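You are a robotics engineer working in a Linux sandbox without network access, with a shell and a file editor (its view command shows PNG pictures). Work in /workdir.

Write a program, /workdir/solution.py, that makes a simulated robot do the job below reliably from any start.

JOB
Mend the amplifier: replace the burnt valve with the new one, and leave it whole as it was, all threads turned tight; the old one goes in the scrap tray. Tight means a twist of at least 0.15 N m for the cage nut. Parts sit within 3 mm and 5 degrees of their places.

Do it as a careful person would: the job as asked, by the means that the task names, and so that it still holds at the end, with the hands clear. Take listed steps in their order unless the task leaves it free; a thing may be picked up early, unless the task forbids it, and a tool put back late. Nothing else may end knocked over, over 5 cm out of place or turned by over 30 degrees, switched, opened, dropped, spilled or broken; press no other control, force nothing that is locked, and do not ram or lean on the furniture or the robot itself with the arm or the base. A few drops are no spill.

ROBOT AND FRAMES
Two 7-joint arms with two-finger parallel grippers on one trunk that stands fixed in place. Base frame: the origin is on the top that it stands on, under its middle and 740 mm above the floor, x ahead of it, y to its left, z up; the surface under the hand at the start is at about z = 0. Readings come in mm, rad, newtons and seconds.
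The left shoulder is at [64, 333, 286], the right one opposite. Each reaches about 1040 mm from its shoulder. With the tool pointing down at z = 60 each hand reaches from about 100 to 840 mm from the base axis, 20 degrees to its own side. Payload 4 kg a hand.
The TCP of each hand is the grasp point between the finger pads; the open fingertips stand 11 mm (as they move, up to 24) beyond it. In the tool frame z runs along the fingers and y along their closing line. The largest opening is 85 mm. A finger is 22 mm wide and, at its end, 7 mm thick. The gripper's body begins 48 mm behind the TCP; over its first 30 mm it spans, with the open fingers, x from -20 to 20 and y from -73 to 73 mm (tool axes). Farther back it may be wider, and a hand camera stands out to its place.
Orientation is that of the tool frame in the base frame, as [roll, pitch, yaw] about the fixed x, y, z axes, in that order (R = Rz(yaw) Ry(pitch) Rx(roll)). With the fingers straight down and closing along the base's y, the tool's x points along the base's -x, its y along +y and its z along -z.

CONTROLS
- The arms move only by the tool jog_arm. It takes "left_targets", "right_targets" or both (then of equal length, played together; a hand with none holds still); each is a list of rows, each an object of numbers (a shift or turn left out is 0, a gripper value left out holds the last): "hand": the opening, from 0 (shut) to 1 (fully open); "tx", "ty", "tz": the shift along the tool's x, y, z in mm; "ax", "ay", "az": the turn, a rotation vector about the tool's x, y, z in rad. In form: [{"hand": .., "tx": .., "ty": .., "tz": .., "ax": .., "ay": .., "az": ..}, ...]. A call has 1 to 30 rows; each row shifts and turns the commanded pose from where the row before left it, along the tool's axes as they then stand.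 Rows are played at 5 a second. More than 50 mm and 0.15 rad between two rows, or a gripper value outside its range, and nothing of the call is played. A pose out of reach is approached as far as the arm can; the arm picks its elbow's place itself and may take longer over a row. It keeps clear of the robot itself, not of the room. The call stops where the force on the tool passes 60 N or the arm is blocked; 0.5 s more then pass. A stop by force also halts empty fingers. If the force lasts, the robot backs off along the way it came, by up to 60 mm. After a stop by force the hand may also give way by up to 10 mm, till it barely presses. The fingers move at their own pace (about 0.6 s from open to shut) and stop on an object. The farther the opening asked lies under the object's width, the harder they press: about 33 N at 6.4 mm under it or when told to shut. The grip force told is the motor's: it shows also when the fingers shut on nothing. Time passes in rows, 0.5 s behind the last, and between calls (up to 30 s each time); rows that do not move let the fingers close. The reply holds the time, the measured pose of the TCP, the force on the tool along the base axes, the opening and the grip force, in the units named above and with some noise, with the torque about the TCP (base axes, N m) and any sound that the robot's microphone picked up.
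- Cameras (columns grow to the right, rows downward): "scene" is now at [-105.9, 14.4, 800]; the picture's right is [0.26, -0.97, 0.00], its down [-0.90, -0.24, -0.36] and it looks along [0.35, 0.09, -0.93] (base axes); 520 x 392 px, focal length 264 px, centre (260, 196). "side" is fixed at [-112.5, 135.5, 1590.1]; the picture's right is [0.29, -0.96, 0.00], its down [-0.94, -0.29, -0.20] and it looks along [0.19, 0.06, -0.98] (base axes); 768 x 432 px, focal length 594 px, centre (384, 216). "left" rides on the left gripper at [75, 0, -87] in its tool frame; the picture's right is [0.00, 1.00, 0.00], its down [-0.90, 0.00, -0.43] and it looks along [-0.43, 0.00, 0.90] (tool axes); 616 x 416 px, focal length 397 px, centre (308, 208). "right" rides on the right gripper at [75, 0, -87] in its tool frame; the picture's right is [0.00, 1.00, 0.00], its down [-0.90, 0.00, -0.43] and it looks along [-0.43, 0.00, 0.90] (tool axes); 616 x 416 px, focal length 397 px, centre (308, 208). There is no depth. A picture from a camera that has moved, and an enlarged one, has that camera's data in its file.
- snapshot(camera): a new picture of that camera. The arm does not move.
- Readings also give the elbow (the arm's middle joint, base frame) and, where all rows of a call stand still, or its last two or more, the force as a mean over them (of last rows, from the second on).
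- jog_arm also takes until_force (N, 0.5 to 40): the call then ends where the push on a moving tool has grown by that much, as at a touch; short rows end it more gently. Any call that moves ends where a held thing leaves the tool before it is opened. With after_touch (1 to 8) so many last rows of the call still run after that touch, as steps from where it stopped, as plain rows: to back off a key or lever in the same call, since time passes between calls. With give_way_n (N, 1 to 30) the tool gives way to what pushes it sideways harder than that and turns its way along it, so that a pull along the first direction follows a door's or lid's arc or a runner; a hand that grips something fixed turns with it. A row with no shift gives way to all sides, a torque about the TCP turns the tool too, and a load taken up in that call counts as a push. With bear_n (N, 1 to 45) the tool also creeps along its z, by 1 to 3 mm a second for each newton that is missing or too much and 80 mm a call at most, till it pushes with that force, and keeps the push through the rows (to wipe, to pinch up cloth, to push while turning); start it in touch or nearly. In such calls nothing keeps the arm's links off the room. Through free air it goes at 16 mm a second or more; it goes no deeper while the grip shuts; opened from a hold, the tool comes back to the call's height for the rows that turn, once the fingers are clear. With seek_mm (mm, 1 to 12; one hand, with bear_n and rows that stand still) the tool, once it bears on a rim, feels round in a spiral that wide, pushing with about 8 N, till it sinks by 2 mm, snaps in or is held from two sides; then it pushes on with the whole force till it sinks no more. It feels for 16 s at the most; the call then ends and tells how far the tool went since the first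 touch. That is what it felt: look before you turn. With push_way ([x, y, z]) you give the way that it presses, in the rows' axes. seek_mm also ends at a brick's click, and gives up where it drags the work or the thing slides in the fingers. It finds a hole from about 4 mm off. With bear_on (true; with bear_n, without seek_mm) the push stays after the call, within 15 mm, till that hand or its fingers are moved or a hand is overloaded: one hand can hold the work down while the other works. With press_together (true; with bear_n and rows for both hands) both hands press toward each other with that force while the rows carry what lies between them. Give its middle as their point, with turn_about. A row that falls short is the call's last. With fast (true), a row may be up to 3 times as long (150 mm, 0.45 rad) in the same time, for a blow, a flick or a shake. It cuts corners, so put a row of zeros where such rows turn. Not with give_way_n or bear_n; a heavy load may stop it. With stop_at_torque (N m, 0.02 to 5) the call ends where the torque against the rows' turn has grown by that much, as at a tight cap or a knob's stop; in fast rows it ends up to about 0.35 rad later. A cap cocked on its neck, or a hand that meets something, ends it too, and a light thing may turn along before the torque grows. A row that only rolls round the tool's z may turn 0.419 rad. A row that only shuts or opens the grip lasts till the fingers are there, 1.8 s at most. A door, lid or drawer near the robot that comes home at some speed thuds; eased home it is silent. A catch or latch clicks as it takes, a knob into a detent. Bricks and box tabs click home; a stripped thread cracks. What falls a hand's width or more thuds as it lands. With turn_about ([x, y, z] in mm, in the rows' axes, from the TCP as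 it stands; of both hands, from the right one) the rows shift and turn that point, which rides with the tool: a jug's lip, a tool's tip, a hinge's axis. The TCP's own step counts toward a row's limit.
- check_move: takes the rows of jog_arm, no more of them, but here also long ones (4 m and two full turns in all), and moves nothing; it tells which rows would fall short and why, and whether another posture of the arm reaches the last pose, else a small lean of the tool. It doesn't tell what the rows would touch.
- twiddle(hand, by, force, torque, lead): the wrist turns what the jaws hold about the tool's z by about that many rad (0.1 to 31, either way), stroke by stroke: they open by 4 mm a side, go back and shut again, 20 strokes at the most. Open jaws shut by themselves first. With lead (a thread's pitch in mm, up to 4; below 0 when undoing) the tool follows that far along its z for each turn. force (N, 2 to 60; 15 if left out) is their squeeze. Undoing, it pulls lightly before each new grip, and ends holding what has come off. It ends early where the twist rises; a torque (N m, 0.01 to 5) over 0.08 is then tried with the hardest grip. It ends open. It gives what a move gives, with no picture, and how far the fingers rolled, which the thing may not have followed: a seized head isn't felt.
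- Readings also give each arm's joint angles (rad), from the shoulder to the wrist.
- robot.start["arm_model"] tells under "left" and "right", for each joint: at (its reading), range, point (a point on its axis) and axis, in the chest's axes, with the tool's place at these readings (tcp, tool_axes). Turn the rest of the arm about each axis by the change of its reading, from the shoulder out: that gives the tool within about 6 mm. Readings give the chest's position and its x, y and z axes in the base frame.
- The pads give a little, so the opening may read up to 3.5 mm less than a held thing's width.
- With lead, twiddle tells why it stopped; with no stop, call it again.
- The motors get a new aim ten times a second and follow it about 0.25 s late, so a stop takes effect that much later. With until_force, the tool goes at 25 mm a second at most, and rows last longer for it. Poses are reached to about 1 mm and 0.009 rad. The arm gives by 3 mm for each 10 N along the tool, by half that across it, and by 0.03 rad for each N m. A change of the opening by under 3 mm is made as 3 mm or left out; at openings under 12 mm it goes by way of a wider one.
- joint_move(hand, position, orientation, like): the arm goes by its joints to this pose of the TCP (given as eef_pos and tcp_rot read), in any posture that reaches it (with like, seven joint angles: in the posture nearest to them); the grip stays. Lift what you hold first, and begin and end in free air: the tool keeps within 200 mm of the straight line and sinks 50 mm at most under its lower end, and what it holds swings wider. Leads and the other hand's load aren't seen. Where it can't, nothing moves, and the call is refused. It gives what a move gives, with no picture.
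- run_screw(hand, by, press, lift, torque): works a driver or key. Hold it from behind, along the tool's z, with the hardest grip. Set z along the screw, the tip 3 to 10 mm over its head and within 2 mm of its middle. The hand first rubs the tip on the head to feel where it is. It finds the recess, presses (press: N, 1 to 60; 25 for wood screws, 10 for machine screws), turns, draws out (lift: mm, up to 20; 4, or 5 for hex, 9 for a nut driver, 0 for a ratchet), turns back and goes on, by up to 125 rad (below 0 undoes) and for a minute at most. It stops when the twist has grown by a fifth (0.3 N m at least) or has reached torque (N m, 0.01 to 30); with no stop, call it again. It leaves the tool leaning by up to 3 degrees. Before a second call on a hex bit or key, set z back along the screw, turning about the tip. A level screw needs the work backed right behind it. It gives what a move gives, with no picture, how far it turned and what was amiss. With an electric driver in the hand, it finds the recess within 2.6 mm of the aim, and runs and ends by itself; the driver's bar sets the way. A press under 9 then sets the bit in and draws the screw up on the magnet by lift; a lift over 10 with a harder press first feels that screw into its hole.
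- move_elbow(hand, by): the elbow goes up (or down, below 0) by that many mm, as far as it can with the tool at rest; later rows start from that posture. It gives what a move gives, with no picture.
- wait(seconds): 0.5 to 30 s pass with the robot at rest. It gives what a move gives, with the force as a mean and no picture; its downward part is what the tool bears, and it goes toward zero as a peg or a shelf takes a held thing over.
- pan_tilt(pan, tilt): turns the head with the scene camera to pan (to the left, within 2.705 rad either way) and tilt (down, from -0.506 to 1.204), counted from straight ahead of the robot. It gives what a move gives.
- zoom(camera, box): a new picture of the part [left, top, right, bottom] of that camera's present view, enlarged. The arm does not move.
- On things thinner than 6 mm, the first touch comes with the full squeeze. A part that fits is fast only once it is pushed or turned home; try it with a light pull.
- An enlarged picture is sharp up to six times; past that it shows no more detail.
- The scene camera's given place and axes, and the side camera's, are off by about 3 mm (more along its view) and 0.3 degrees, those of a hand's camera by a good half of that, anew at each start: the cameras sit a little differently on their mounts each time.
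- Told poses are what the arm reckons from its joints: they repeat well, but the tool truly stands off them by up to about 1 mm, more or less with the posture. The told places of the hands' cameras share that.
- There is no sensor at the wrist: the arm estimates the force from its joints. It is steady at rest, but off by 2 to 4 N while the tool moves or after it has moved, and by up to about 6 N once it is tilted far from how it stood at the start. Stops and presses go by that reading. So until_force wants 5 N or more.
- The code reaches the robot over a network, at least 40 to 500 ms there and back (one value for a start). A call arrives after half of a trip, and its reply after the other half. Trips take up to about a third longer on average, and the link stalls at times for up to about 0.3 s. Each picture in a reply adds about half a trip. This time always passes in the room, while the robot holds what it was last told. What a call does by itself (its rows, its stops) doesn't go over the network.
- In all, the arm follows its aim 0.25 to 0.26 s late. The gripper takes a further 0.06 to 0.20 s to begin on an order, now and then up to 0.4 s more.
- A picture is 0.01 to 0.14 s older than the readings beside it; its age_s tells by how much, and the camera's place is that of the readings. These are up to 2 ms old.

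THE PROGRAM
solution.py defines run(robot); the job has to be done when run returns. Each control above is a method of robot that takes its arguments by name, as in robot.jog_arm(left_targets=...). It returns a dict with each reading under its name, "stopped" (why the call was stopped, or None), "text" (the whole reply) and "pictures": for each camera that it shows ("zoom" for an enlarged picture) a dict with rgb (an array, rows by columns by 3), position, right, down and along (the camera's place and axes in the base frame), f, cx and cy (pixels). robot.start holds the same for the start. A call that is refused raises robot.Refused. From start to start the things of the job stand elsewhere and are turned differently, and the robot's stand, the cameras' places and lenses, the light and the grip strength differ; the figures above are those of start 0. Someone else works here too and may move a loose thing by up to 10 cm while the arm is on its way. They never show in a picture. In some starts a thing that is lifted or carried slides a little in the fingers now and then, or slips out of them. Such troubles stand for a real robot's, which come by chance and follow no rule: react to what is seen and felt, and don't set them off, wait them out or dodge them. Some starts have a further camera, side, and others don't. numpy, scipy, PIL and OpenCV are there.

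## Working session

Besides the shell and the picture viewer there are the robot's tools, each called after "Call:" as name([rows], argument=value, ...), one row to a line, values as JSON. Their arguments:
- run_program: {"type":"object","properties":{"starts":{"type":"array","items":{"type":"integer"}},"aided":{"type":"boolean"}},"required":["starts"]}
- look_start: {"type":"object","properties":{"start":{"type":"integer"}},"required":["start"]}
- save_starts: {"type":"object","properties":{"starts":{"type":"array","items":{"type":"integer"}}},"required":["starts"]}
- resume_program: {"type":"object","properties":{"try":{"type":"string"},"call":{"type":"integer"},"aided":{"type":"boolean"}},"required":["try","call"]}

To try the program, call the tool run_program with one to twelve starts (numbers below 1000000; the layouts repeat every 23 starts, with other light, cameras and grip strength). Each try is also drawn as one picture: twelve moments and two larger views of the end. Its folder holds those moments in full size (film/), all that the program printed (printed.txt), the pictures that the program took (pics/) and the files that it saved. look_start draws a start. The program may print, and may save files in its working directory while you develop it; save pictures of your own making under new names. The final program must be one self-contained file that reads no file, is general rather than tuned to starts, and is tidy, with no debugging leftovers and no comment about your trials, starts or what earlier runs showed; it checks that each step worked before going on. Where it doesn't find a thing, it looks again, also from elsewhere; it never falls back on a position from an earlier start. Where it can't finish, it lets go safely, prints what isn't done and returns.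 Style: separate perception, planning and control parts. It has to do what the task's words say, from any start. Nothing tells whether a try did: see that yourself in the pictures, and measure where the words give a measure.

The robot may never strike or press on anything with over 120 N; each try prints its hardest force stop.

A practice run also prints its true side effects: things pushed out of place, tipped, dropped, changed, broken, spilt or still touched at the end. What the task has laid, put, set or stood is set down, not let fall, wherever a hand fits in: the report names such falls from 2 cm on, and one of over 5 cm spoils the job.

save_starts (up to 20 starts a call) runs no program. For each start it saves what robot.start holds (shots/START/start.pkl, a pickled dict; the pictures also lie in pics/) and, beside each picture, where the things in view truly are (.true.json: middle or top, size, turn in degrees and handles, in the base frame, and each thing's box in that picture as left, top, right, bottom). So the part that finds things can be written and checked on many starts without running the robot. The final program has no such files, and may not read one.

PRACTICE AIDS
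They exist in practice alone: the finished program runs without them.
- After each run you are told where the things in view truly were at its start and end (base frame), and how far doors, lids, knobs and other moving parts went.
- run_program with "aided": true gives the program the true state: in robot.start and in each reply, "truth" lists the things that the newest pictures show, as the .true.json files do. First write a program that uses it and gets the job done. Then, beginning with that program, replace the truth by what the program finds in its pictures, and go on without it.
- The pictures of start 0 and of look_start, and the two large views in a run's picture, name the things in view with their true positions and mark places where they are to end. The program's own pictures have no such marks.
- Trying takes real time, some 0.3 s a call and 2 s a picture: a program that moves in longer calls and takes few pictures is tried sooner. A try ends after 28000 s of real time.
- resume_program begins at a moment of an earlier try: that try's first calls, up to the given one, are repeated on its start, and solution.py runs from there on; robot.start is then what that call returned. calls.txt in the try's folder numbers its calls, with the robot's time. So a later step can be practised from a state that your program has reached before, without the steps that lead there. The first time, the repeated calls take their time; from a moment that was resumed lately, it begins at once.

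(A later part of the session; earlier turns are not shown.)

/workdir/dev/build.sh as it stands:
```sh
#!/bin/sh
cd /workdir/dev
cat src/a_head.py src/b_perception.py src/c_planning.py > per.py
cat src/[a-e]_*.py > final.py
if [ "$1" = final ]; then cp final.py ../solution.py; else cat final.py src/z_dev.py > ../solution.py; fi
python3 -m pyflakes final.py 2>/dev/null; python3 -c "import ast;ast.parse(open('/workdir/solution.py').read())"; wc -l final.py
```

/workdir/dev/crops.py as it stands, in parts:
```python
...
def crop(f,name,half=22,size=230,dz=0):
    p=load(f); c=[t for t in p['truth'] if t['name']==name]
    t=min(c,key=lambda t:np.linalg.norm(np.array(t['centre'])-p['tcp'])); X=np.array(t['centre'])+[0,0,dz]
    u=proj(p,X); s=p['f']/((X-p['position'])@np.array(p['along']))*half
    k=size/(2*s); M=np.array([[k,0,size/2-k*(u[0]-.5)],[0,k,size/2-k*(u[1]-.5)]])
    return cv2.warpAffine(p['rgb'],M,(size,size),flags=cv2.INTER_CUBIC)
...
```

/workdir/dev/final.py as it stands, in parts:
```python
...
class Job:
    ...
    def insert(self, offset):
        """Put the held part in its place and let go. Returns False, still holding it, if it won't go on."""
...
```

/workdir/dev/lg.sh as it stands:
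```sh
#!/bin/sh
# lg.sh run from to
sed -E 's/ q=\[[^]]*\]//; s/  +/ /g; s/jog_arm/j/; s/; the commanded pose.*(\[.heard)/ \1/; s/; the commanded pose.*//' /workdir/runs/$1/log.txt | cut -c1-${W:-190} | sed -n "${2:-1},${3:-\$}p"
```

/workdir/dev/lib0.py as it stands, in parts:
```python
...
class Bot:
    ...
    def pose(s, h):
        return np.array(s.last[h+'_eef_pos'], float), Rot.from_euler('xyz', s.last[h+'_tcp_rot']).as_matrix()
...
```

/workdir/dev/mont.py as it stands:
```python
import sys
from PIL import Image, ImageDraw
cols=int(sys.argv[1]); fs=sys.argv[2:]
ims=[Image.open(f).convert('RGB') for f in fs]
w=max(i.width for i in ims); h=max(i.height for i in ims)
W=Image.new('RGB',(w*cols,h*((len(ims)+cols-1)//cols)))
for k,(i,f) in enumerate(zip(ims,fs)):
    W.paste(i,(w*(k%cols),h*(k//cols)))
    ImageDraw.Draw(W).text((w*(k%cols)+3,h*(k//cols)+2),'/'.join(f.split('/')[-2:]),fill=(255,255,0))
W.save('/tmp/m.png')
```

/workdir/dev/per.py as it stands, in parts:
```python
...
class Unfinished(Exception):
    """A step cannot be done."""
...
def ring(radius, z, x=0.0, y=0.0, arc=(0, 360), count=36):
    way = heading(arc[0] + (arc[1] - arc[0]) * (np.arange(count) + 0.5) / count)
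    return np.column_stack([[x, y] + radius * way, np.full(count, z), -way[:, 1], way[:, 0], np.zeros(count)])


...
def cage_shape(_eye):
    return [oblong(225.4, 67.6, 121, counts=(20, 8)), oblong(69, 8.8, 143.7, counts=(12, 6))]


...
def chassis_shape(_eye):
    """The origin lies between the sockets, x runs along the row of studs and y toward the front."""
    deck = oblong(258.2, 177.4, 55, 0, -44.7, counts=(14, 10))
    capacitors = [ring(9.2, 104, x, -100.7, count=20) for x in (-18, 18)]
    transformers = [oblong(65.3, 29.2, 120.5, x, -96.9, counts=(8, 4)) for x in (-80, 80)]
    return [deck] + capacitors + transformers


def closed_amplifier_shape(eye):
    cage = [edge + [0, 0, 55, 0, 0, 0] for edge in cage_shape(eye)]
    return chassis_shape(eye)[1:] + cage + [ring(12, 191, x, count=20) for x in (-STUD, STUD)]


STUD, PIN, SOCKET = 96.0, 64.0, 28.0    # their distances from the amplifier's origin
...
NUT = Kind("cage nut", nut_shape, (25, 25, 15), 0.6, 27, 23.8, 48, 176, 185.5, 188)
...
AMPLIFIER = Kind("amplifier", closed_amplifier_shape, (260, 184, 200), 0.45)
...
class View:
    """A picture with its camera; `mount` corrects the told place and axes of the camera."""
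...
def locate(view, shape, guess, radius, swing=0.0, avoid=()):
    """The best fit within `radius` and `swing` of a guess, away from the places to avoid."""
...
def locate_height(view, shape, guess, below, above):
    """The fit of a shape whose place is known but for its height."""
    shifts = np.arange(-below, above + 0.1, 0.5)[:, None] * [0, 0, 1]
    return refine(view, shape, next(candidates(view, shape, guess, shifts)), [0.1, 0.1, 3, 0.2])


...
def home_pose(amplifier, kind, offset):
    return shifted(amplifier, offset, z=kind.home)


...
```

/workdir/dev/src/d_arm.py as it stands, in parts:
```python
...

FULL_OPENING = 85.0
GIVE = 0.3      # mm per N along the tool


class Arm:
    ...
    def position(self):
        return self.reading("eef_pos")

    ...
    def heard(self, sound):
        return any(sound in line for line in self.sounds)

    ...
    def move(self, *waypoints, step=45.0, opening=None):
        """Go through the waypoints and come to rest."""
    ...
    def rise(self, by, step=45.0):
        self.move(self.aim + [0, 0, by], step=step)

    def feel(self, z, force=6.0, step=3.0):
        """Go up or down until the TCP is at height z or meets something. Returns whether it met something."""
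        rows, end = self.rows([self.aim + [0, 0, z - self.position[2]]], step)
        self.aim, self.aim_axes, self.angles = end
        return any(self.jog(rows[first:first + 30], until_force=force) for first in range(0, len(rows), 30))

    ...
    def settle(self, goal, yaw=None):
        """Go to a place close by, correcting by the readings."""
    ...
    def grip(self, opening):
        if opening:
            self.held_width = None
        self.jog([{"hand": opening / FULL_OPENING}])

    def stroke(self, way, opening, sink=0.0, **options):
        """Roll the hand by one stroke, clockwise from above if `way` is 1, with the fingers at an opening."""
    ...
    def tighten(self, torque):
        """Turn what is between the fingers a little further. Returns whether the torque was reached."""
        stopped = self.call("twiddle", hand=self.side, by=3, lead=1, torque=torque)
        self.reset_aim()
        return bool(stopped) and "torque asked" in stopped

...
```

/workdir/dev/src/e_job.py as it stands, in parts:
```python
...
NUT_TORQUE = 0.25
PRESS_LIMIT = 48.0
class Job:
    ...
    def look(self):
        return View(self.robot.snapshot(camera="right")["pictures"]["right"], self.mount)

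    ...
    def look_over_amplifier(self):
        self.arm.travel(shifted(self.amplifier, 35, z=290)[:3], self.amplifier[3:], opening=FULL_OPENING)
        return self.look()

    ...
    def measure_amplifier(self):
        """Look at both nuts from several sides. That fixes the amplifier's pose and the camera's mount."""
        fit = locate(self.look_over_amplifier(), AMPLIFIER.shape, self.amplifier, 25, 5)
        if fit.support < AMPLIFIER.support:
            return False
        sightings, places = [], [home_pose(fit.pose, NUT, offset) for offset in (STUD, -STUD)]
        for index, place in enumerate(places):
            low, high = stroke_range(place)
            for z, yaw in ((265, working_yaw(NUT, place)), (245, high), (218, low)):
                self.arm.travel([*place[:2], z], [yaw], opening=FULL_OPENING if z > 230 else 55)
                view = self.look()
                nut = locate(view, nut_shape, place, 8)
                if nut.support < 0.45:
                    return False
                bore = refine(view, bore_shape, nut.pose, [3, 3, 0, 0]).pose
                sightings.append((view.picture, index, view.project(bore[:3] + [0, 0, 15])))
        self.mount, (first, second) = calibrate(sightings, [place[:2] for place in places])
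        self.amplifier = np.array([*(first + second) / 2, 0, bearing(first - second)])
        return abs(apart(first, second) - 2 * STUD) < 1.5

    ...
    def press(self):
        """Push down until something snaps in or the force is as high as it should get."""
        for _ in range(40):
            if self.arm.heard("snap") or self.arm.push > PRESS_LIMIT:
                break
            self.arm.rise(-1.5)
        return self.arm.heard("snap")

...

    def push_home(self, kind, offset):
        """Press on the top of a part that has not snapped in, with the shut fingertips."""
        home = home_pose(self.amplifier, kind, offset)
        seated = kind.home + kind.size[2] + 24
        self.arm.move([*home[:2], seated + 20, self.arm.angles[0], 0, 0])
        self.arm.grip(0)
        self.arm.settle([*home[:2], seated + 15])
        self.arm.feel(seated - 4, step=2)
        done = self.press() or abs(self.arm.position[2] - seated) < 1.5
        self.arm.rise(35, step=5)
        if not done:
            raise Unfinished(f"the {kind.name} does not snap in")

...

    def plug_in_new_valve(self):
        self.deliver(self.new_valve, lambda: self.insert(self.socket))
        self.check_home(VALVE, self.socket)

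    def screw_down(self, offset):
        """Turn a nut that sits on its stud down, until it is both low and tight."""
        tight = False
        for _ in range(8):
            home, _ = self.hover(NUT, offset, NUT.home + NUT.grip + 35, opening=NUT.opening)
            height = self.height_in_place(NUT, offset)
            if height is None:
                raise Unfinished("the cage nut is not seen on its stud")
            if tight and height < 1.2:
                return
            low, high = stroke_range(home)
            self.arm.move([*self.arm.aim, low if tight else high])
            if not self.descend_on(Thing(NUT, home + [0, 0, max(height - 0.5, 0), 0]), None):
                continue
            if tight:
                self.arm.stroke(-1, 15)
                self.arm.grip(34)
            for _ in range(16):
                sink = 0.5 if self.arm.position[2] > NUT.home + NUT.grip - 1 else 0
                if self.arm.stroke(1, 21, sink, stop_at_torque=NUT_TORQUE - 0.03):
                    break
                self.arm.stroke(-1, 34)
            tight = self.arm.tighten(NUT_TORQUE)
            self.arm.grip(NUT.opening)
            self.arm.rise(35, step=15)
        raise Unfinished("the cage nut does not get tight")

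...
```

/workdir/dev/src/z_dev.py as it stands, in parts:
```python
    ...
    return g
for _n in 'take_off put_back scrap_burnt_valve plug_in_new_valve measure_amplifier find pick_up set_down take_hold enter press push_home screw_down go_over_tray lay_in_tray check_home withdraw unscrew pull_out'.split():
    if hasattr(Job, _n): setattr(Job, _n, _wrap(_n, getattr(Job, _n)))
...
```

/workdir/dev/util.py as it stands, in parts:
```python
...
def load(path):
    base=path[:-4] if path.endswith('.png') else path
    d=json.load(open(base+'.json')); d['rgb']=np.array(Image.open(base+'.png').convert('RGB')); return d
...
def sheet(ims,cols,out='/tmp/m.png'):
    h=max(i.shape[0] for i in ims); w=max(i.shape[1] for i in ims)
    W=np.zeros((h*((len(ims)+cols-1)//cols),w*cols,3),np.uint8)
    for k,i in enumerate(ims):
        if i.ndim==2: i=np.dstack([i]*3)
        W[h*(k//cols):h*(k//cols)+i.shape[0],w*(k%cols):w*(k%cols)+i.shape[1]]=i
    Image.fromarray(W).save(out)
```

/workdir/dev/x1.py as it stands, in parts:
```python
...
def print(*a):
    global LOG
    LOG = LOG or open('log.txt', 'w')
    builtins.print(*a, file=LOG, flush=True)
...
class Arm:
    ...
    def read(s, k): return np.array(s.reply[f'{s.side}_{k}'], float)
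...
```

```bash
cd /workdir; for r in 23 25 26 27; do echo == $r; grep -B1 -A0 "FIT locate_height" runs/026_start$r/log.txt | grep FIT | awk '{print $3,$4,$7,$8,$9,$10,$11}' | sed 's/_shape//' | tr '\n' ';' | sed 's/  */ /g' | cut -c1-1800; echo; done
```

```text
== 23
pic11 nut d=[-0.2 0. -1.3 -0. ];pic14 nut d=[ 0.3 -0. -1.6 0.;pic17 cage d=[-0.3 -0. 0.1 0.5] ->;pic20 cap d=[ 0. 0. 0. -0.];pic23 cap d=[ 0. 0. -0.1 0.;pic26 clamp d=[-0.1 0.2 0.5 0.3] ->;pic37 chassis d=[-0.2 -0.4 0. 0.4] ->;pic37 valve d=[ 0.1 0.1 -0.4 -0.;pic38 valve d=[ 0.2 0. 0.3 -0.;pic39 valve d=[ 0.1 0.1 -0. -0.;pic40 valve d=[-0. -0. 0.9 -0. ];pic45 chassis d=[-0. 0.3 0. 0.2] ->;pic45 clamp d=[0.1 0.1 0.3 0. ];pic46 clamp d=[ 0.1 0.1 0.2 -0.;pic47 clamp d=[0.3 0.1 0.2 0.1] ->;pic54 chassis d=[0.6 0. 0. 0.3] ->;pic54 cap d=[-0.1 0. 0.1 0. ];pic55 cap d=[-0. 0. -0.3 0. ];pic60 chassis d=[-0.1 0.1 0. 0.2] ->;pic60 cap d=[ 0.1 0. -0.1 0.;pic61 cap d=[ 0.1 0. -0.2 0.;pic66 chassis d=[ 0.1 -0.6 -0. 0.3];pic66 cage d=[-0.2 -0. 0.1 0.2] ->;pic67 cage d=[-0. 0. -0.5 -0. ];pic68 cage d=[ 0. 0. -0.1 -0.1];pic73 chassis d=[ 0.8 -0.3 -0. 0.3];pic73 nut d=[-0.1 0. 0.1 -0. ];pic74 nut d=[-0. 0. -0.4 -0. ];pic76 nut d=[-0.1 0. 5.9 -0. ];pic78 nut d=[-0.1 0. 2.7 -0. ];pic80 nut d=[ 0. 0. -0.2 -0.;pic85 chassis d=[-0.6 0. -0. 0.3] ->;pic85 nut d=[ 0.2 0. -0.4 -0.;pic86 nut d=[-0.1 -0. 0.1 -0. ];pic88 nut d=[-0. 0. 5.9 -0. ];pic90 nut d=[-0.1 0. -0.5 -0. ];

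== 25
pic11 nut d=[-0.2 -0. -1. 0. ];pic14 nut d=[-0.1 -0. -0.5 0. ];pic17 cage d=[ 0.1 0. -1.5 -0.2];pic20 cap d=[ 0. -0. -0.1 0.;pic23 cap d=[-0.1 -0. 2.1 -0. ];pic26 clamp d=[-0.1 -0.2 -0.9 0. ];pic37 chassis d=[-0.8 -0.3 -0. 0. ];pic37 valve d=[ 0.2 -0. -1.2 -0.;pic38 valve d=[ 0. -0.1 0.4 0.;pic39 valve d=[-0.1 -0. -2.7 0. ];pic41 valve d=[-0.1 -0. -3. 0. ];

== 26
pic11 nut d=[ 0.2 0. -0.9 -0.;pic14 nut d=[-0. -0. 1.8 0. ];pic17 cage d=[-0.1 0. 0.2 0. ];pic20 cap d=[-0. 0. 0.5 -0. ];pic23 cap d=[-0. 0. 2.8 -0. ];pic26 clamp d=[ 0.3 0.1 0.1 -0.4];pic37 chassis d=[ 0.8 0.4 -0. -0.2];pic37 valve d=[-0.1 0.1 -6.6 -0. ];pic38 valve d=[-0.1 0.1 -0. -0. ];pic39 valve d=[-0. -0. 0.2 0. ];pic40 valve d=[ 0.1 -0. -2. 0.;pic45 chassis d=[ 0.8 0.6 -0. -0.3];pic45 clamp d=[ 0.1 0. 0.3 -0.1];pic46 clamp d=[-0.1 0. -0. 0.1] ->;pic47 clamp d=[-0. 0.1 -0.6 -0.1] ->;pic52 chassis d=[ 0.5 0.8 0. -0.4];pic52 cap d=[-0. -0. 0.5 -0. ];pic53 cap d=[ 0. 0. -0.5 -0.;pic58 chassis d=[ 1.2 0.6 0. -0.3];pic58 cap d=[ 0.1 -0. 0.5 -0.;pic59 cap d=[-0.1 -0. 0. -0. ];pic64 chassis d=[ 1.8 0.6 -0. -0.1];pic64 cage d=[-0.2 0. -0.8 0.1] ->;pic65 cage d=[-0.2 0. 0.3 -0.1] ->;pic66 cage d=[-0. 0.1 -1.6 -0.1] ->;pic71 chassis d=[ 0.4 1.1 0. -0.4];pic71 nut d=[ 0. 0. -2.4 -0.;pic72 nut d=[ 0.2 -0. 0.1 0.;pic74 nut d=[ 0. 0. 5.9 -0.;pic76 nut d=[ 0. 0. 4.9 -0.;pic78 nut d=[ 0. 0. -0.2 -0.;pic83 chassis d=[ 1.2 0.9 0. -0.2];pic83 nut d=[-0.2 -0. -0.5 0. ];pic84 nut d=[ 0.1 -0. 0.2 0.;pic86 nut d=[ 0.1 0. 5.7 -0.;pic88 nut d=[ 0.1 0. 5.1 -0.;pic90 nut d=[ 0. 0. 3.1 -0.;pic92 nut d=[ 0.1 0. 1.6 -0.;pic94 nut d=[ 0. 0. 0.3 -0.;

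== 27
pic11 nut d=[-0.3 0. -1.5 -0. ];pic14 nut d=[-0.2 0. 0.2 -0. ];pic17 cage d=[ 0. 0. 1.6 -0.;pic20 cap d=[-0. 0. 0.8 -0. ];pic23 cap d=[0. 0. 0.8 0. ];pic26 clamp d=[ 0. 0.1 1.1 -0.3];pic37 chassis d=[ 0.4 0.3 0. -0.1];pic37 valve d=[-0.1 0. 0.2 -0. ];pic38 valve d=[ 0. 0.1 0.4 -0.;pic39 valve d=[-0. 0.1 0. -0. ];pic40 valve d=[-0.2 0. 0.1 -0. ];pic41 valve d=[ 0. 0.1 0.7 -0.;pic46 chassis d=[ 0.4 0.6 0. -0.2];pic46 clamp d=[-0.2 0. 1.3 0.1] ->;pic47 clamp d=[ 0.1 -0.2 0.7 -0.2];pic48 clamp d=[-0. -0.1 -0.1 0. ];pic49 clamp d=[0.1 0.1 1.6 0. ];pic54 chassis d=[ 0.1 1. 0. -0.4];pic54 cap d=[ 0.1 -0. 0.1 0.;pic55 cap d=[ 0.1 0. -0.6 -0.;pic60 chassis d=[ 0.5 0.6 0. -0.1];pic60 cap d=[ 0. 0. 0.1 -0.;pic61 cap d=[-0. 0. -0.6 -0. ];pic66 chassis d=[ 0. -0.4 0. 0.3];pic66 cage d=[-0.2 0. 1.4 0. ];pic67 cage d=[ 0.2 0. -0. -0.2];pic68 cage d=[-0.1 0. 0.3 -0. ];pic69 cage d=[-0.1 0. -3.8 -0. ];pic70 cage d=[ 0. 0. 0. -0.];pic71 cage d=[-0.2 0. -0.1 0.1] ->;pic72 cage d=[-0. -0. 0.4 -0. ];pic73 cage d=[ 0.1 -0. -0.5 -0.;pic74 cage d=[-0.2 0. -0.3 0.1] ->;pic79 chassis d=[ 0.4 0. 0. -0.1];pic79 nut d=[ 0. 0. 0.3 -0.;pic80 nut d=[-0.1 0. -0.3 -0. ];pic82 nut d=[-0. 0. 6. -0.] ->;pic84 nut d=[-0.1 0. 2.8 -0. ];pic86 nut d=[ 0. 0. 0.6 -0.;pic88 nut d=[-0. 0. -0.1 -0. ];pic93 chassis d=[0.8 0.4 0. 0. ];pic93 nut d=[-0. 0. -0.2 -0. ];pic94 nut d=[-0. 0. 0.2 -0. ];pic96 nut d=[ 0. 0. 6.6 -0.;pic98 nut d=[-0. 0. 2.6 -0. ];pic100 nut d=[ 0.1 0. 1.2 -0.;pic102 nut d=[ 0. 0. 0.7 -0.;
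```

```bash
cd /workdir; n=$(grep -n "CALL screw_down" runs/026_start26/log.txt | tail -1 | cut -d: -f1); W=230 dev/lg.sh 026_start26 $n $((n+125)) | grep -v "snapshot\|chassis" | sed -E 's/stopped in row ([0-9]+) \(right hand\)/row\1/; s/ g=[0-9.]+//' | cut -c1-170
```

```text
CALL screw_down (-96.00)
 #445 [955.2] j 5 p=[174.6 62.8 237.8] F=[ 0.6 0.3 -1.3] Mz=0.25 w=48.1 
FIT locate_height pic86 nut_shape (3, 12) d=[ 0.1 0. 5.7 -0. ] -> [174.2 62.4 181.7 88.9] s=0.82 truth-fit=[-0.2 -0.4 0.3] tilt 0
 #448 [959.5] j 13 p=[174.6 62.8 237.8] F=[-0.3 1.6 -0.6] Mz=0.06 w=48.1 
 #449 [960.9] j 3 p=[174.7 62.7 237.9] F=[-0.3 1.2 -0.5] Mz=0.07 w=48.1 
 #450 [962.1] j 3 p=[174.1 62.1 238. ] F=[0. 1. 0.] Mz=0.1 w=48.1 
 #451 [964.1] j 6['until_force'] p=[174.5 61.9 208.6] F=[ 0. 1.8 -0.2] Mz=0.2 w=48.1 
 #452 [965.4] j 3 p=[174.1 62.1 208.5] F=[-1. -0.1 -0.9] Mz=0.23 w=48.1 
 #453 [969.1] j 9['stop_at_torque'] p=[172.9 62.5 208. ] F=[-0.8 0.4 -0.3] Mz=-0.11 w=24.8 
 #454 [972.4] j 9 p=[174.6 62.2 207.2] F=[-1.3 1.1 0.2] Mz=-0.02 w=34.0 
 #455 [974.8] j 9['stop_at_torque'] p=[174.1 62.4 207.2] F=[ 0.3 1.5 -1.8] Mz=0.03 w=24.8 row4: the torque grew by the amount asked
 #456 [983.8] twiddle 0['hand', 'by', 'lead', 'torque'] p=[173.4 63.1 206.6] F=[-1.1 1.5 0.5] Mz=0.12 w=37.5 ['fingers rolled: 3.002', 'strokes: 2']
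 #457 [984.9] j 1 p=[173.4 63. 206.6] F=[-1.3 1.7 0.7] Mz=0.12 w=47.6 
 #458 [986.6] j 5 p=[173.3 63.2 241.7] F=[ 0.4 1. -1.4] Mz=-0.1 w=47.6 
 #459 [991.9] j 23 p=[174.1 62.1 237.3] F=[-0.1 1.8 0.5] Mz=0.23 w=47.6 
FIT locate_height pic88 nut_shape (3, 12) d=[ 0.1 0. 5.1 -0. ] -> [174.3 62.4 181.1 88.9] s=0.79 truth-fit=[-0.3 -0.4 -0.1] tilt 0
 #462 [996.4] j 13 p=[174.2 62.6 238.4] F=[-1.6 1.7 -1. ] Mz=0.22 w=47.6 
 #463 [998.5] j 7['until_force'] p=[173.9 62.4 207.1] F=[-0.1 2.2 -0.6] Mz=0.05 w=47.6 
 #464 [1002.8] j 9['stop_at_torque'] p=[173.7 62.3 207.2] F=[-2.6 -0.9 0.2] Mz=-0.02 w=23.9 
 #465 [1006.3] j 9 p=[174.4 62.6 207.6] F=[ 1.3 1.4 -0.2] Mz=0.03 w=34.5 
 #466 [1010.2] j 9['stop_at_torque'] p=[172.7 62.4 206.4] F=[-2.9 0.3 -0.7] Mz=0.0 w=23.7 
 #467 [1013.8] j 9 p=[175. 62.3 206.6] F=[ 0.4 0.7 -1.4] Mz=0.04 w=34.0 
 #468 [1017.7] j 9['stop_at_torque'] p=[172.4 62.5 205.6] F=[-2.3 -0.5 -0.5] Mz=-0.13 w=23.9 
 #469 [1021.0] j 9 p=[174.8 62.7 205.9] F=[ 1. 2.9 -1. ] Mz=-0.12 w=34.0 
 #470 [1023.6] j 9['stop_at_torque'] p=[174. 62.2 205.2] F=[-1.4 1.3 -0.1] Mz=0.08 w=23.9 row4: the torque grew by the amount asked
 #471 [1032.9] twiddle 0['hand', 'by', 'lead', 'torque'] p=[173.2 63.4 204.5] F=[-0.4 2. 0.3] Mz=0.08 w=36.1 ['fingers rolled: 3.002', 'strokes: 2']
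 #472 [1034.0] j 1 p=[173.2 63.4 204.5] F=[-0.2 1.9 0.3] Mz=0.1 w=48.1 
 #473 [1035.7] j 5 p=[173.3 63.6 239.7] F=[0.4 0.8 0.1] Mz=0.11 w=48.1 
 #474 [1041.0] j 23 p=[173.7 61.9 237.8] F=[-0.2 0.8 0.8] Mz=0.02 w=48.1 
FIT locate_height pic90 nut_shape (3, 12) d=[ 0. 0. 3.1 -0. ] -> [174.2 62.4 179.1 88.9] s=0.82 truth-fit=[-0.2 -0.4 -0.1] tilt 0
 #477 [1045.4] j 13 p=[174.4 62.4 238.1] F=[-0.2 0.6 -1.4] Mz=0.04 w=48.1 
 #478 [1046.7] j 3 p=[174.3 62.6 235.2] F=[0.3 1.8 0.6] Mz=0.04 w=48.1 
 #479 [1048.7] j 6['until_force'] p=[173.3 62.3 205.8] F=[0.1 0.5 0.8] Mz=0.06 w=48.1 
 #480 [1050.0] j 3 p=[174.3 62.1 206. ] F=[-0.2 1. 0.7] Mz=0.04 w=48.1 
 #481 [1054.9] j 9['stop_at_torque'] p=[173. 62.7 205.7] F=[-2. 1.4 -0.7] Mz=0.18 w=24.8 
 #482 [1058.4] j 9 p=[174.7 61.9 205.4] F=[-1. 0.8 1.3] Mz=0.0 w=34.0 
 #483 [1061.7] j 9['stop_at_torque'] p=[173.5 62. 204.8] F=[ 0.8 0.8 -1.8] Mz=0.15 w=24.8 row7: the torque grew by the amount asked
 #484 [1070.9] twiddle 0['hand', 'by', 'lead', 'torque'] p=[173.9 63.3 204.7] F=[-1.1 1. -0.8] Mz=-0.04 w=37.5 ['fingers rolled: 3.002', 'strokes: 2']
 #485 [1072.0] j 1 p=[173.9 63.3 204.6] F=[-1.2 1.1 -0.8] Mz=-0.03 w=47.6 
 #486 [1073.7] j 5 p=[174.1 63.5 240. ] F=[-1.1 1.5 -1. ] Mz=0.08 w=47.6 
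 #487 [1080.2] j 29 p=[173.7 61.7 237.3] F=[1.6 1.8 1.4] Mz=0.21 w=47.6 
FIT locate_height pic92 nut_shape (3, 12) d=[ 0.1 0. 1.6 -0. ] -> [174.3 62.4 177.6 88.9] s=0.81 truth-fit=[-0.3 -0.4 -0.6] tilt 0
 #490 [1084.6] j 13 p=[174.1 61.8 237.5] F=[-0.6 3. 0.2] Mz=-0.04 w=47.6 
 #491 [1085.9] j 3 p=[174. 62.8 234.6] F=[ 0.2 0.1 -0.5] Mz=0.03 w=47.6 
 #492 [1088.0] j 7['until_force'] p=[174.4 62.8 203.2] F=[ 0. 0.4 -0.2] Mz=0.21 w=47.6 
 #493 [1093.2] j 9['stop_at_torque'] p=[174.1 62.2 203.4] F=[0.1 0.3 0.2] Mz=0.05 w=23.9 
 #494 [1096.5] j 9 p=[175.2 63. 203.4] F=[0.6 0.7 0.2] Mz=0.05 w=34.5 
 #495 [1100.7] j 9['stop_at_torque'] p=[172.6 62.5 202.4] F=[-0.8 -3.3 -0.6] Mz=0.11 w=23.9 
 #496 [1104.8] j 9 p=[174.5 62.7 202.4] F=[-0.6 2.8 -0.4] Mz=0.17 w=34.5 
 #497 [1108.8] j 9['stop_at_torque'] p=[172. 62.5 202.2] F=[ 0.3 -0.6 0. ] Mz=0.21 w=24.4 row9: the torque grew by the amount asked
 #498 [1127.2] twiddle 0['hand', 'by', 'lead', 'torque'] p=[173.5 62.5 201.7] F=[-1.6 1.3 -0.5] Mz=0.21 w=36.8 the twist at the wrist rose to the torque asked for ['finge
 #499 [1128.7] j 1 p=[173.5 62.5 201.6] F=[-1.6 1.2 -0.6] Mz=0.21 w=48.1 
 #500 [1130.4] j 5 p=[173.5 62.3 236.5] F=[-1.3 1.2 0.7] Mz=0.09 w=48.1 
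 #501 [1132.5] j 7 p=[174. 62.3 238. ] F=[-1.1 0.6 0.4] Mz=0.16 w=48.1 
FIT locate_height pic94 nut_shape (3, 12) d=[ 0. 0. 0.3 -0. ] -> [174.2 62.4 176.3 88.9] s=0.81 truth-fit=[-0.2 -0.4 -0.3] tilt 0
 #504 [1134.9] j 3 p=[174.4 62.6 268.3] F=[-0.7 0.2 -2.1] Mz=-0.04 w=48.1 
 #505 [1136.6] move_elbow 0['hand', 'by'] p=[174.5 62.7 268.2] F=[-1.5 2.8 -1.7] Mz=0.01 w=48.1 ['right hand out of reach, approached as far as the arm can: row 1']
CALL withdraw ()
 #506 [1139.5] j 11 p=[ 299.8 -150. 330.4] F=[-0.6 1. -0.8] Mz=0.21 w=84.9 
END 1139.5 mount [ 1.4 -0.2 2.8] [0.3 0.2 0.3] amp [176. 158.4 0. 88.9]
```

```bash
cd /workdir; grep -l twiddle runs/*/calls.txt | head -20; for f in $(grep -l twiddle runs/0[01]*/printed.txt runs/0[01]*/log.txt 2>/dev/null | head -4); do echo $f; grep -i twiddle $f | cut -c1-330 | head -5; done; ls dev
```

```text
runs/006_start0/calls.txt
runs/007_start0/calls.txt
runs/008_start0/calls.txt
runs/009_start0/calls.txt
runs/010_start0/calls.txt
runs/011_start0/calls.txt
runs/012_start0/calls.txt
runs/013_start0/calls.txt
runs/014_start0/calls.txt
runs/015_start0/calls.txt
runs/016_start0/calls.txt
runs/017_start0/calls.txt
runs/018_start0/calls.txt
runs/024_start11/calls.txt
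runs/024_start14/calls.txt
runs/024_start21/calls.txt
runs/024_start3/calls.txt
runs/026_start23/calls.txt
runs/026_start26/calls.txt
runs/026_start27/calls.txt
runs/006_start0/printed.txt
[6] twiddle t=44.0 right p=[145.7, 11.5, 204.1] r=[-3.136, -0.007, -1.527] F=[0.8, -0.6, 0.7] M=[-0.05, 0.23, 0.12] w=36.0 g=0.1 stopped None ['fingers rolled: -6.301', 'strokes: 3'] []
[8] twiddle t=113.3 right p=[145.4, 11.4, 206.6] r=[-3.124, -0.004, -1.483] F=[0.6, -1.3, 0.8] M=[0.03, 0.18, 0.1] w=36.0 g=0.0 stopped None ['fingers rolled: -12.601', 'strokes: 5'] []
[10] twiddle t=182.2 right p=[145.6, 12.1, 209.3] r=[-3.126, -0.004, -1.442] F=[-0.7, -0.9, -0.1] M=[0.06, 0.07, 0.07] w=36.0 g=0.1 stopped None ['fingers rolled: -12.601', 'strokes: 5'] []
[12] twiddle t=234.6 right p=[145.5, 11.3, 216.3] r=[-3.126, -0.004, -0.914] F=[-0.7, 0.2, -0.4] M=[-0.18, 0.01, 0.07] w=23.6 g=32.7 stopped it has come off its thread and is still held ['fingers rolled: -9.948', 'strokes: 4', 'stopped: it has come off its thread and is still held'] []
runs/007_start0/printed.txt
[33] twiddle t=397.3 right p=[139.2, 203.2, 215.2] r=[3.135, 0.002, -1.334] F=[0.2, -0.1, 0.3] M=[0.04, 0.22, 0.17] w=24.8 g=32.8 stopped it has come off its thread and is still held ['fingers rolled: -8.221', 'strokes: 6', 'stopped: it has come off its thread and is still held'] []
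runs/016_start0/printed.txt
[25] twiddle t=960.4 right p=[146.5, 10.8, 201.1] r=[3.14, -0.003, 2.302] F=[-0.9, 0.0, 1.3] M=[-0.04, -0.07, 0.1] w=37.6 g=0.0 mF=[-1.12, 0.02, 1.19] stopped the twist at the wrist rose to the torque asked for ['fingers rolled: 2.374', 'strokes: 3'] []
build.sh
cal.json
core.py
crops.py
e1.py
e10.py
e11.py
e12.py
e13.py
e2.py
e3.py
e4.py
e5.py
e6.py
e7.py
e8.py
e9.py
final.py
geo.py
kin.py
layouts.json
lg.sh
lib0.py
mont.py
per.py
src
t1.py
t10.py
t2.py
t3.py
t4.py
t5.py
t6.py
t7.py
t8.py
t9.py
util.py
x1.py
xs.py
```

```bash
cd /workdir; python3 dev/mont.py 3 runs/025_start37/s012.png runs/025_start37/s013.png runs/025_start37/s014.png runs/025_start37/s015.png runs/025_start37/s016.png runs/025_start37/s018.png; cat dev/crops.py; cat dev/util.py; cat dev/geo.py
```

```text
import sys,glob
from util import *
def crop(f,name,half=22,size=230,dz=0):
    p=load(f); c=[t for t in p['truth'] if t['name']==name]
    t=min(c,key=lambda t:np.linalg.norm(np.array(t['centre'])-p['tcp'])); X=np.array(t['centre'])+[0,0,dz]
    u=proj(p,X); s=p['f']/((X-p['position'])@np.array(p['along']))*half
    k=size/(2*s); M=np.array([[k,0,size/2-k*(u[0]-.5)],[0,k,size/2-k*(u[1]-.5)]])
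    return cv2.warpAffine(p['rgb'],M,(size,size),flags=cv2.INTER_CUBIC)
if __name__=='__main__':
    ims=[]
    for st in (14,3,7,21):
        d=f'../runs/024_start{st}/'
        for tag in ('nut_a','nut_b','nut_c','nut_d','cagenut_carried','cagenut_near','cagenut_grip','nut_tight'):
            g=sorted(glob.glob(d+f's*_{tag}.png'))
            ims.append(crop(g[-1],'cage nut',dz=4) if g else np.zeros((230,230,3),np.uint8))
    sheet(ims,8)
import numpy as np, cv2, json, pickle, glob
from PIL import Image
np.set_printoptions(precision=2, suppress=True, linewidth=200)
def load(path):
    base=path[:-4] if path.endswith('.png') else path
    d=json.load(open(base+'.json')); d['rgb']=np.array(Image.open(base+'.png').convert('RGB')); return d
def proj(p,X):
    X=np.asarray(X,float)-np.array(p['position'])
    z=X@np.array(p['along'])
    return np.stack([p['cx']+p['f']*(X@np.array(p['right']))/z, p['cy']+p['f']*(X@np.array(p['down']))/z],-1)
def ortho(p,z,x0,x1,y0,y1,res):
    xs=np.arange(x1,x0,-res); ys=np.arange(y1,y0,-res)
    X=np.stack([*np.meshgrid(xs,ys,indexing='ij'),np.full((len(xs),len(ys)),z)],-1)
    uv=(proj(p,X)-0.5).astype(np.float32)
    return cv2.remap(p['rgb'],uv[...,0],uv[...,1],cv2.INTER_LINEAR)
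def sheet(ims,cols,out='/tmp/m.png'):
    h=max(i.shape[0] for i in ims); w=max(i.shape[1] for i in ims)
    W=np.zeros((h*((len(ims)+cols-1)//cols),w*cols,3),np.uint8)
    for k,i in enumerate(ims):
        if i.ndim==2: i=np.dstack([i]*3)
        W[h*(k//cols):h*(k//cols)+i.shape[0],w*(k%cols):w*(k%cols)+i.shape[1]]=i
    Image.fromarray(W).save(out)
from util import *
from per import *
CAL=json.load(open('cal.json'))
def views(tag,runs='02[24]'):
    for f in sorted(glob.glob(f'../runs/{runs}_start*/s*_{tag}.png')):
        q=np.array(CAL[f.split('/')[2]]); p=load(f); v=View(p,q[:6]); v.name=f[8:-4]; v.p=p
        a,b=q[7:9],q[9:11]; v.amp=np.r_[(a+b)/2,0,bearing(b-a)]; v.tcp=np.array(p['tcp']); v.yaw=bearing(np.array(p['R'])[:,0])
        yield v
def truth(v,name,X=None):
    X=v.tcp if X is None else X
    c=[t for t in v.p['truth'] if t['name']==name and 'centre' in t]
    return min(c,key=lambda t:np.linalg.norm(np.array(t['centre'])[:2]-X[:2])) if c else None
def draw(v,shape,pose,half=None,size=300,centre=None):
    px,_=trace(v,visible_edges(v,shape,pose),pose)
    if half is None: k=size/v.size[0]; M=np.array([[k,0,0],[0,k,0]]); sz=(size,int(v.size[1]*k))
    else:
        u=(px.max(0)+px.min(0))/2 if centre is None else centre; k=size/2/half; M=np.array([[k,0,size/2-k*u[0]],[0,k,size/2-k*u[1]]]); sz=(size,size)
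    im=cv2.warpAffine(v.picture['rgb'],M,sz,flags=cv2.INTER_CUBIC)
    for a in px@M[:,:2].T+M[:,2]: cv2.circle(im,tuple(int(x) for x in np.rint(a*8)),8,(255,0,255),-1,cv2.LINE_AA,3)
    return im
def fit_params(make,x0,data,reaches=(6,4,3,2,2),prior=3.,free=None):
    """data: [(view,pose)]; free: spread for per-view pose refinement"""
    x=np.array(x0,float); data=[[v,np.array(p,float),np.array(p,float)] for v,p in data]
    for reach in reaches:
        A=[];B=[];tot=0
        for d in data:
            v=d[0]
            if free is not None: d[1]=refine(v,make(*x),d[1],free,d[2]).pose
            pose=d[1]
            px,nm=trace(v,visible_edges(v,make(*x),pose),pose); o=edge_offsets(v,px,nm,reach); ok=np.isfinite(o); tot+=len(o)
            J=np.stack([((trace(v,visible_edges(v,make(*(x+.05*u)),pose),pose)[0]-px)*nm).sum(1)/.05 for u in np.eye(len(x))],1)
            A.append(J[ok]);B.append(o[ok])
        A=np.vstack(A);B=np.concatenate(B); dx=np.zeros(len(x))
        for _ in range(8):
            w=1/(1+((B-A@dx)/(reach/3))**2); dx=np.linalg.solve((A.T*w)@A+np.eye(len(x))/prior**2,(A.T*w)@B)
        x+=dx
    return x,(np.abs(B-A@dx)<1).sum()/tot,[d[1] for d in data]
```

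View /tmp/m.png

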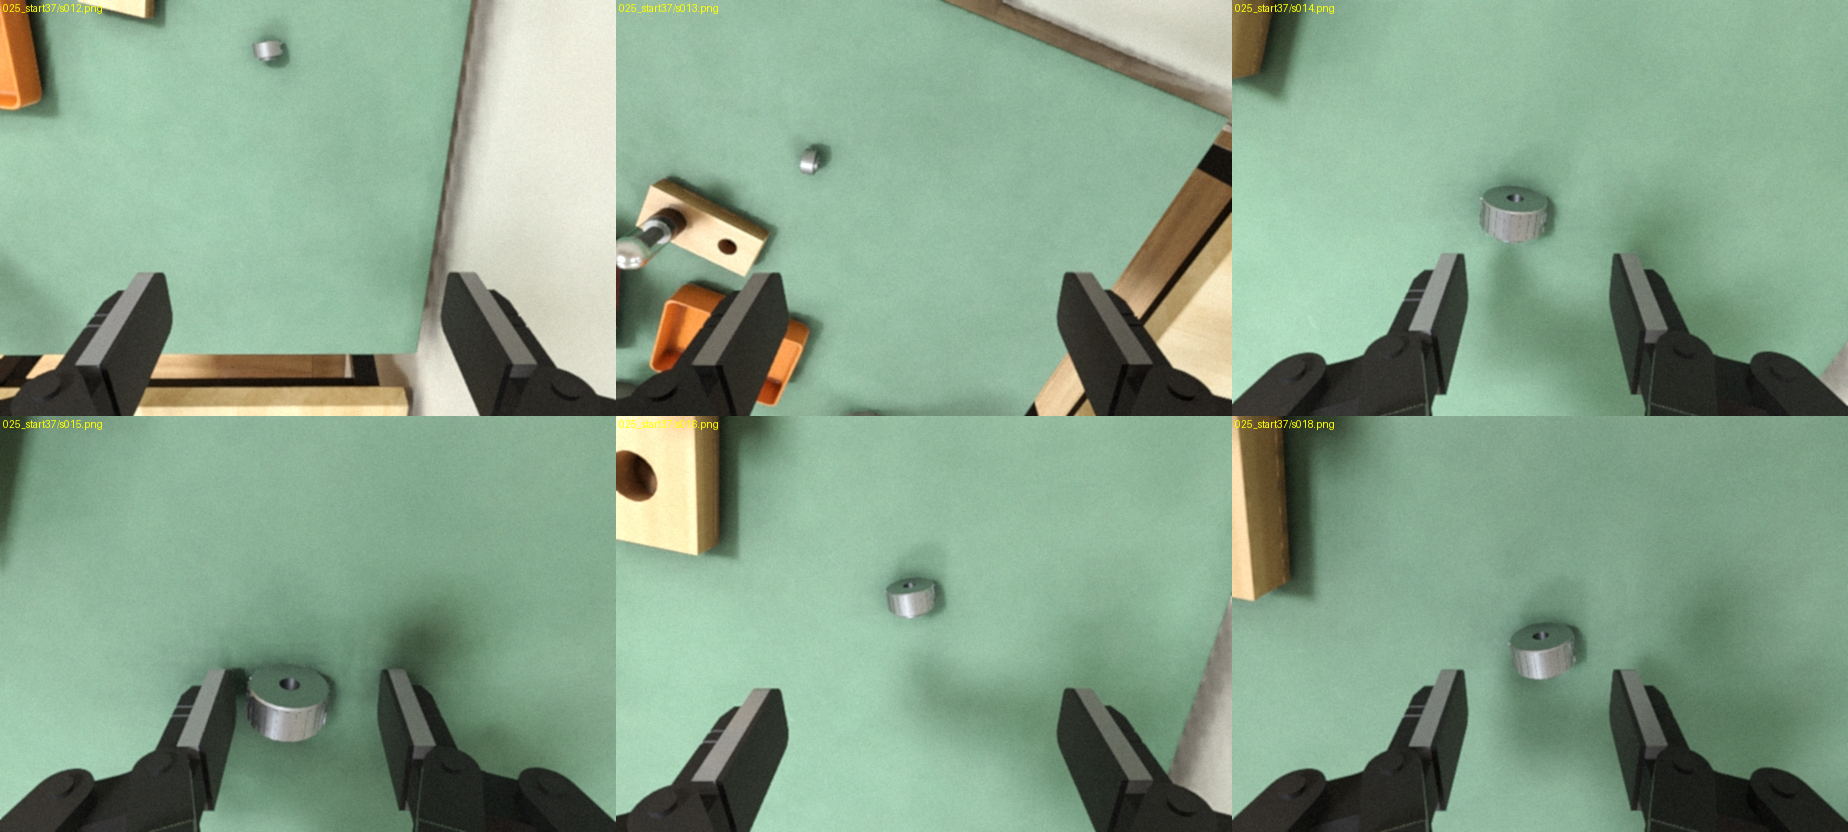

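```bash
cd /workdir/dev; cat > /tmp/c1.py <<'E'
import sys; sys.path.insert(0,'/workdir/dev')
from crops import *
ims=[]
for f in ['025_start37/s013','025_start37/s014','025_start37/s015','025_start37/s016','025_start37/s018','026_start23/s070','026_start23/s071','026_start23/s072']:
    try: ims.append(crop('../runs/'+f,'cage nut',half=22,size=330))
    except Exception as e: print(f,e)
sheet(ims,4)
p=load('../runs/025_start37/s015'); print([t for t in p['truth'] if t['name']=='cage nut'])
p=load('../runs/026_start23/s071'); print([t for t in p['truth'] if t['name']=='cage nut'])
E
python3 /tmp/c1.py
```

```text
[{'name': 'cage nut', 'centre': [156.0, 239.0, 184.0], 'size': [25.0, 24.0, 15.0], 'yaw': -91.0, 'tilt': 0, 'foot_top_z': [176.0, 191.0]}, {'name': 'cage nut', 'centre': [451.0, -165.0, 12.0], 'size': [25.0, 24.0, 15.0], 'yaw': 8.0, 'tilt': 90, 'foot_top_z': [0.0, 24.0]}]
[{'name': 'cage nut', 'centre': [333.0, -268.0, 8.0], 'size': [25.0, 24.0, 15.0], 'yaw': 127.0, 'tilt': 0, 'foot_top_z': [0.0, 15.0]}, {'name': 'cage nut', 'centre': [483.0, -267.0, 8.0], 'size': [25.0, 24.0, 15.0], 'yaw': 19.0, 'tilt': 0, 'foot_top_z': [0.0, 15.0]}]
```

View /tmp/m.png

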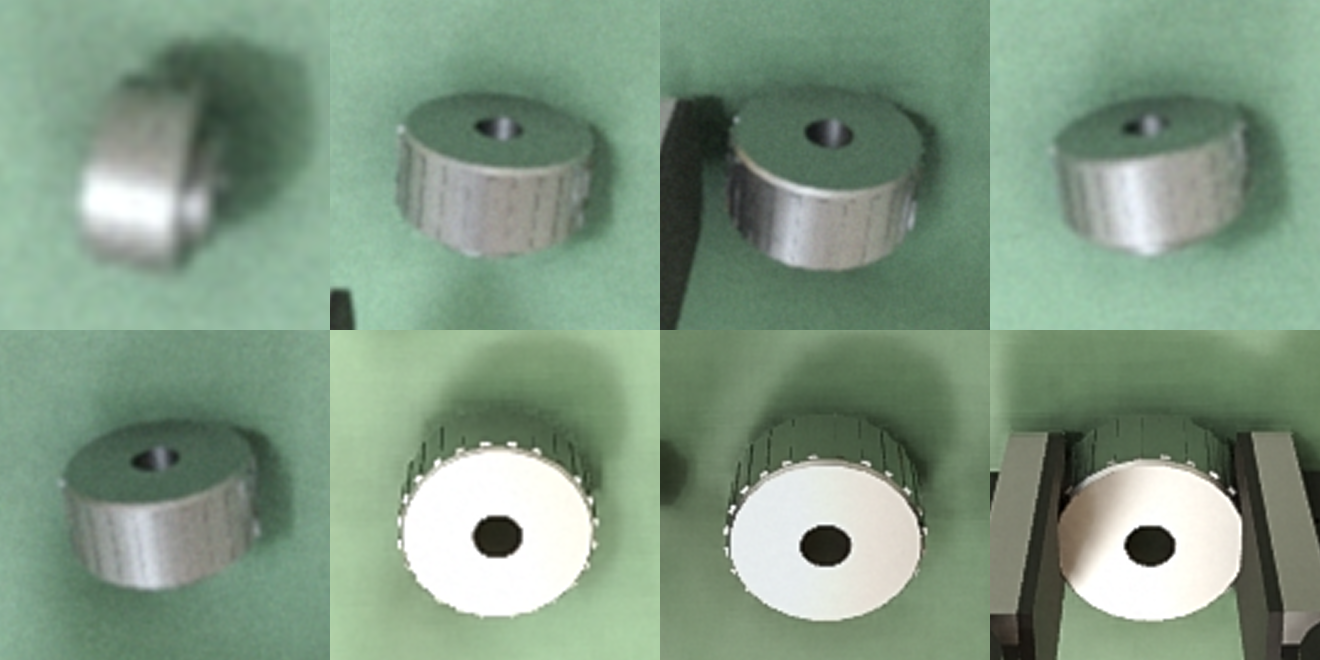

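```bash
cd /workdir/dev; python3 - <<'E'
p='src/e_job.py'; s=open(p).read()
s=s.replace("""        fit = locate(self.look_over_amplifier(), AMPLIFIER.shape, self.amplifier, 25, 5)
        if fit.support < AMPLIFIER.support:
            return False""","""        fit = locate(self.look_over_amplifier(), closed_cage_shape, self.amplifier, 25, 5)
        if fit.support < 0.3:
            return False""")
s=s.replace("""        for _ in range(40):
            if self.arm.heard("snap") or self.arm.push > PRESS_LIMIT:
                break
            self.arm.rise(-1.5)
""","""        spot = self.arm.position[:2]
        for _ in range(40):
            if self.arm.heard("snap") or self.arm.push > PRESS_LIMIT:
                break
            self.arm.move(self.arm.aim + [*0.6 * (spot - self.arm.position[:2]), -1.5])
""")
a=s.index("    def push_home("); b=s.index("    def plug_in_new_valve")
s=s[:a]+'''    def touch_top(self, kind, offset):
        """Lay the shut fingertips on a part. Returns how far above its home it is."""
        home = home_pose(self.amplifier, kind, offset)
        seated = kind.home + kind.size[2] + FINGERTIP
        self.arm.move([*home[:2], seated + 20, self.arm.angles[0], 0, 0])
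        self.arm.grip(0)
        self.arm.settle([*home[:2], seated + 15])
        self.arm.feel(seated - 5, step=2)
        return self.arm.position[2] - seated

    def push_home(self, kind, offset):
        """Press on the top of a part that has not snapped in."""
        done = abs(self.touch_top(kind, offset)) < 1.5 or self.press()
        self.arm.rise(35, step=5)
        if not done:
            raise Unfinished(f"the {kind.name} does not snap in")

    def height_in_place(self, kind, offset):
        """How far above its home a part is seen to be; None if it is not seen there."""
        home = home_pose(self.amplifier, kind, offset)
        fit = locate_height(self.look(), kind.shape, home, 3, 12)
        return fit.pose[2] - kind.home if fit.support >= 0.7 * kind.support else None

    def check_home(self, kind, offset):
        """See that a part sits in its place; where the picture leaves a doubt, feel it."""
        height = self.height_in_place(kind, offset)
        if height is None or abs(height) > 1.5:
            height = self.touch_top(kind, offset)
            self.arm.rise(35, step=15)
        if abs(height) > 2.8:
            raise Unfinished(f"the {kind.name} does not sit in its place")

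'''+s[b:]
s=s.replace("""            for _ in range(16):
                sink = 0.5 if self.arm.position[2] > NUT.home + NUT.grip - 1 else 0
                if self.arm.stroke(1, 21, sink, stop_at_torque=NUT_TORQUE - 0.03):
                    break
""","""            for _ in range(int((height - 0.8) / 0.5)):
                if self.arm.stroke(1, 21, 0.5, stop_at_torque=0.45):
                    break
""")
open(p,'w').write(s)
p='src/d_arm.py'; s=open(p).read()
s=s.replace('by=3, lead=1','by=16, lead=1').replace("FULL_OPENING = 85.0\n","FULL_OPENING = 85.0\nFINGERTIP = 24.0    # how far the nearly shut fingers reach beyond the TCP\n")
open(p,'w').write(s)
p='src/a_head.py'; s=open(p).read()
s=s.replace('''def closed_amplifier_shape(eye):
    cage = [edge + [0, 0, 55, 0, 0, 0] for edge in cage_shape(eye)]
    return chassis_shape(eye)[1:] + cage + [ring(12, 191, x, count=20) for x in (-STUD, STUD)]
''','''def closed_cage_shape(eye):
    cage = [edge + [0, 0, 55, 0, 0, 0] for edge in cage_shape(eye)]
    return cage + [ring(12, 191, x, count=20) for x in (-STUD, STUD)]


def closed_amplifier_shape(eye):
    return chassis_shape(eye)[1:] + closed_cage_shape(eye)
''')
open(p,'w').write(s)
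E
sed -i 's/push_home screw_down/push_home touch_top screw_down/' src/z_dev.py; ./build.sh; cat > /tmp/t.py <<'E'
import sys; sys.path.insert(0,'/workdir/dev')
from util import *
from per import *
for d in sorted(glob.glob('../runs/02[56]_start*')):
    p=load(d+'/s002'); v=View(p); r=locate(v,closed_cage_shape,np.array(p['amp']),25,5); r2=locate(v,closed_amplifier_shape,np.array(p['amp']),25,5); print(d,r,r2)
E
python3 /tmp/t.py
```

```text
1237 final.py
../runs/025_start37 Fit(pose=array([154.95, 141.35,   0.  ,  89.26]), support=0.8863636363636364) Fit(pose=array([154.95, 141.36,   0.  ,  89.28]), support=0.8909090909090909)
../runs/026_start23 Fit(pose=array([142.91, 105.68,   0.  ,  92.22]), support=0.8257575757575758) Fit(pose=array([143.03, 105.5 ,   0.  ,  92.05]), support=0.7909090909090909)
../runs/026_start24 Fit(pose=array([198.79, 171.15,   0.  ,  86.99]), support=0.7983870967741935) Fit(pose=array([198.68, 171.05,  -0.  ,  86.94]), support=0.8443396226415094)
../runs/026_start25 Fit(pose=array([185.21, 162.14,  -0.  ,  83.2 ]), support=0.7196969696969697) Fit(pose=array([184.81, 161.31,  -0.  ,  83.28]), support=0.759090909090909)
../runs/026_start26 Fit(pose=array([175.05, 158.96,   0.  ,  88.71]), support=0.6935483870967742) Fit(pose=array([175.11, 158.76,   0.  ,  88.71]), support=0.5613207547169812)
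../runs/026_start27 Fit(pose=array([193.38, 138.37,   0.  ,  93.87]), support=0.5151515151515151) Fit(pose=array([193.83, 138.8 ,   0.  ,  94.28]), support=0.5727272727272728)
../runs/026_start28 Fit(pose=array([208.47, 156.47,   0.  ,  77.61]), support=0.4393939393939394) Fit(pose=array([208.79, 156.51,   0.  ,  78.92]), support=0.37272727272727274)
```

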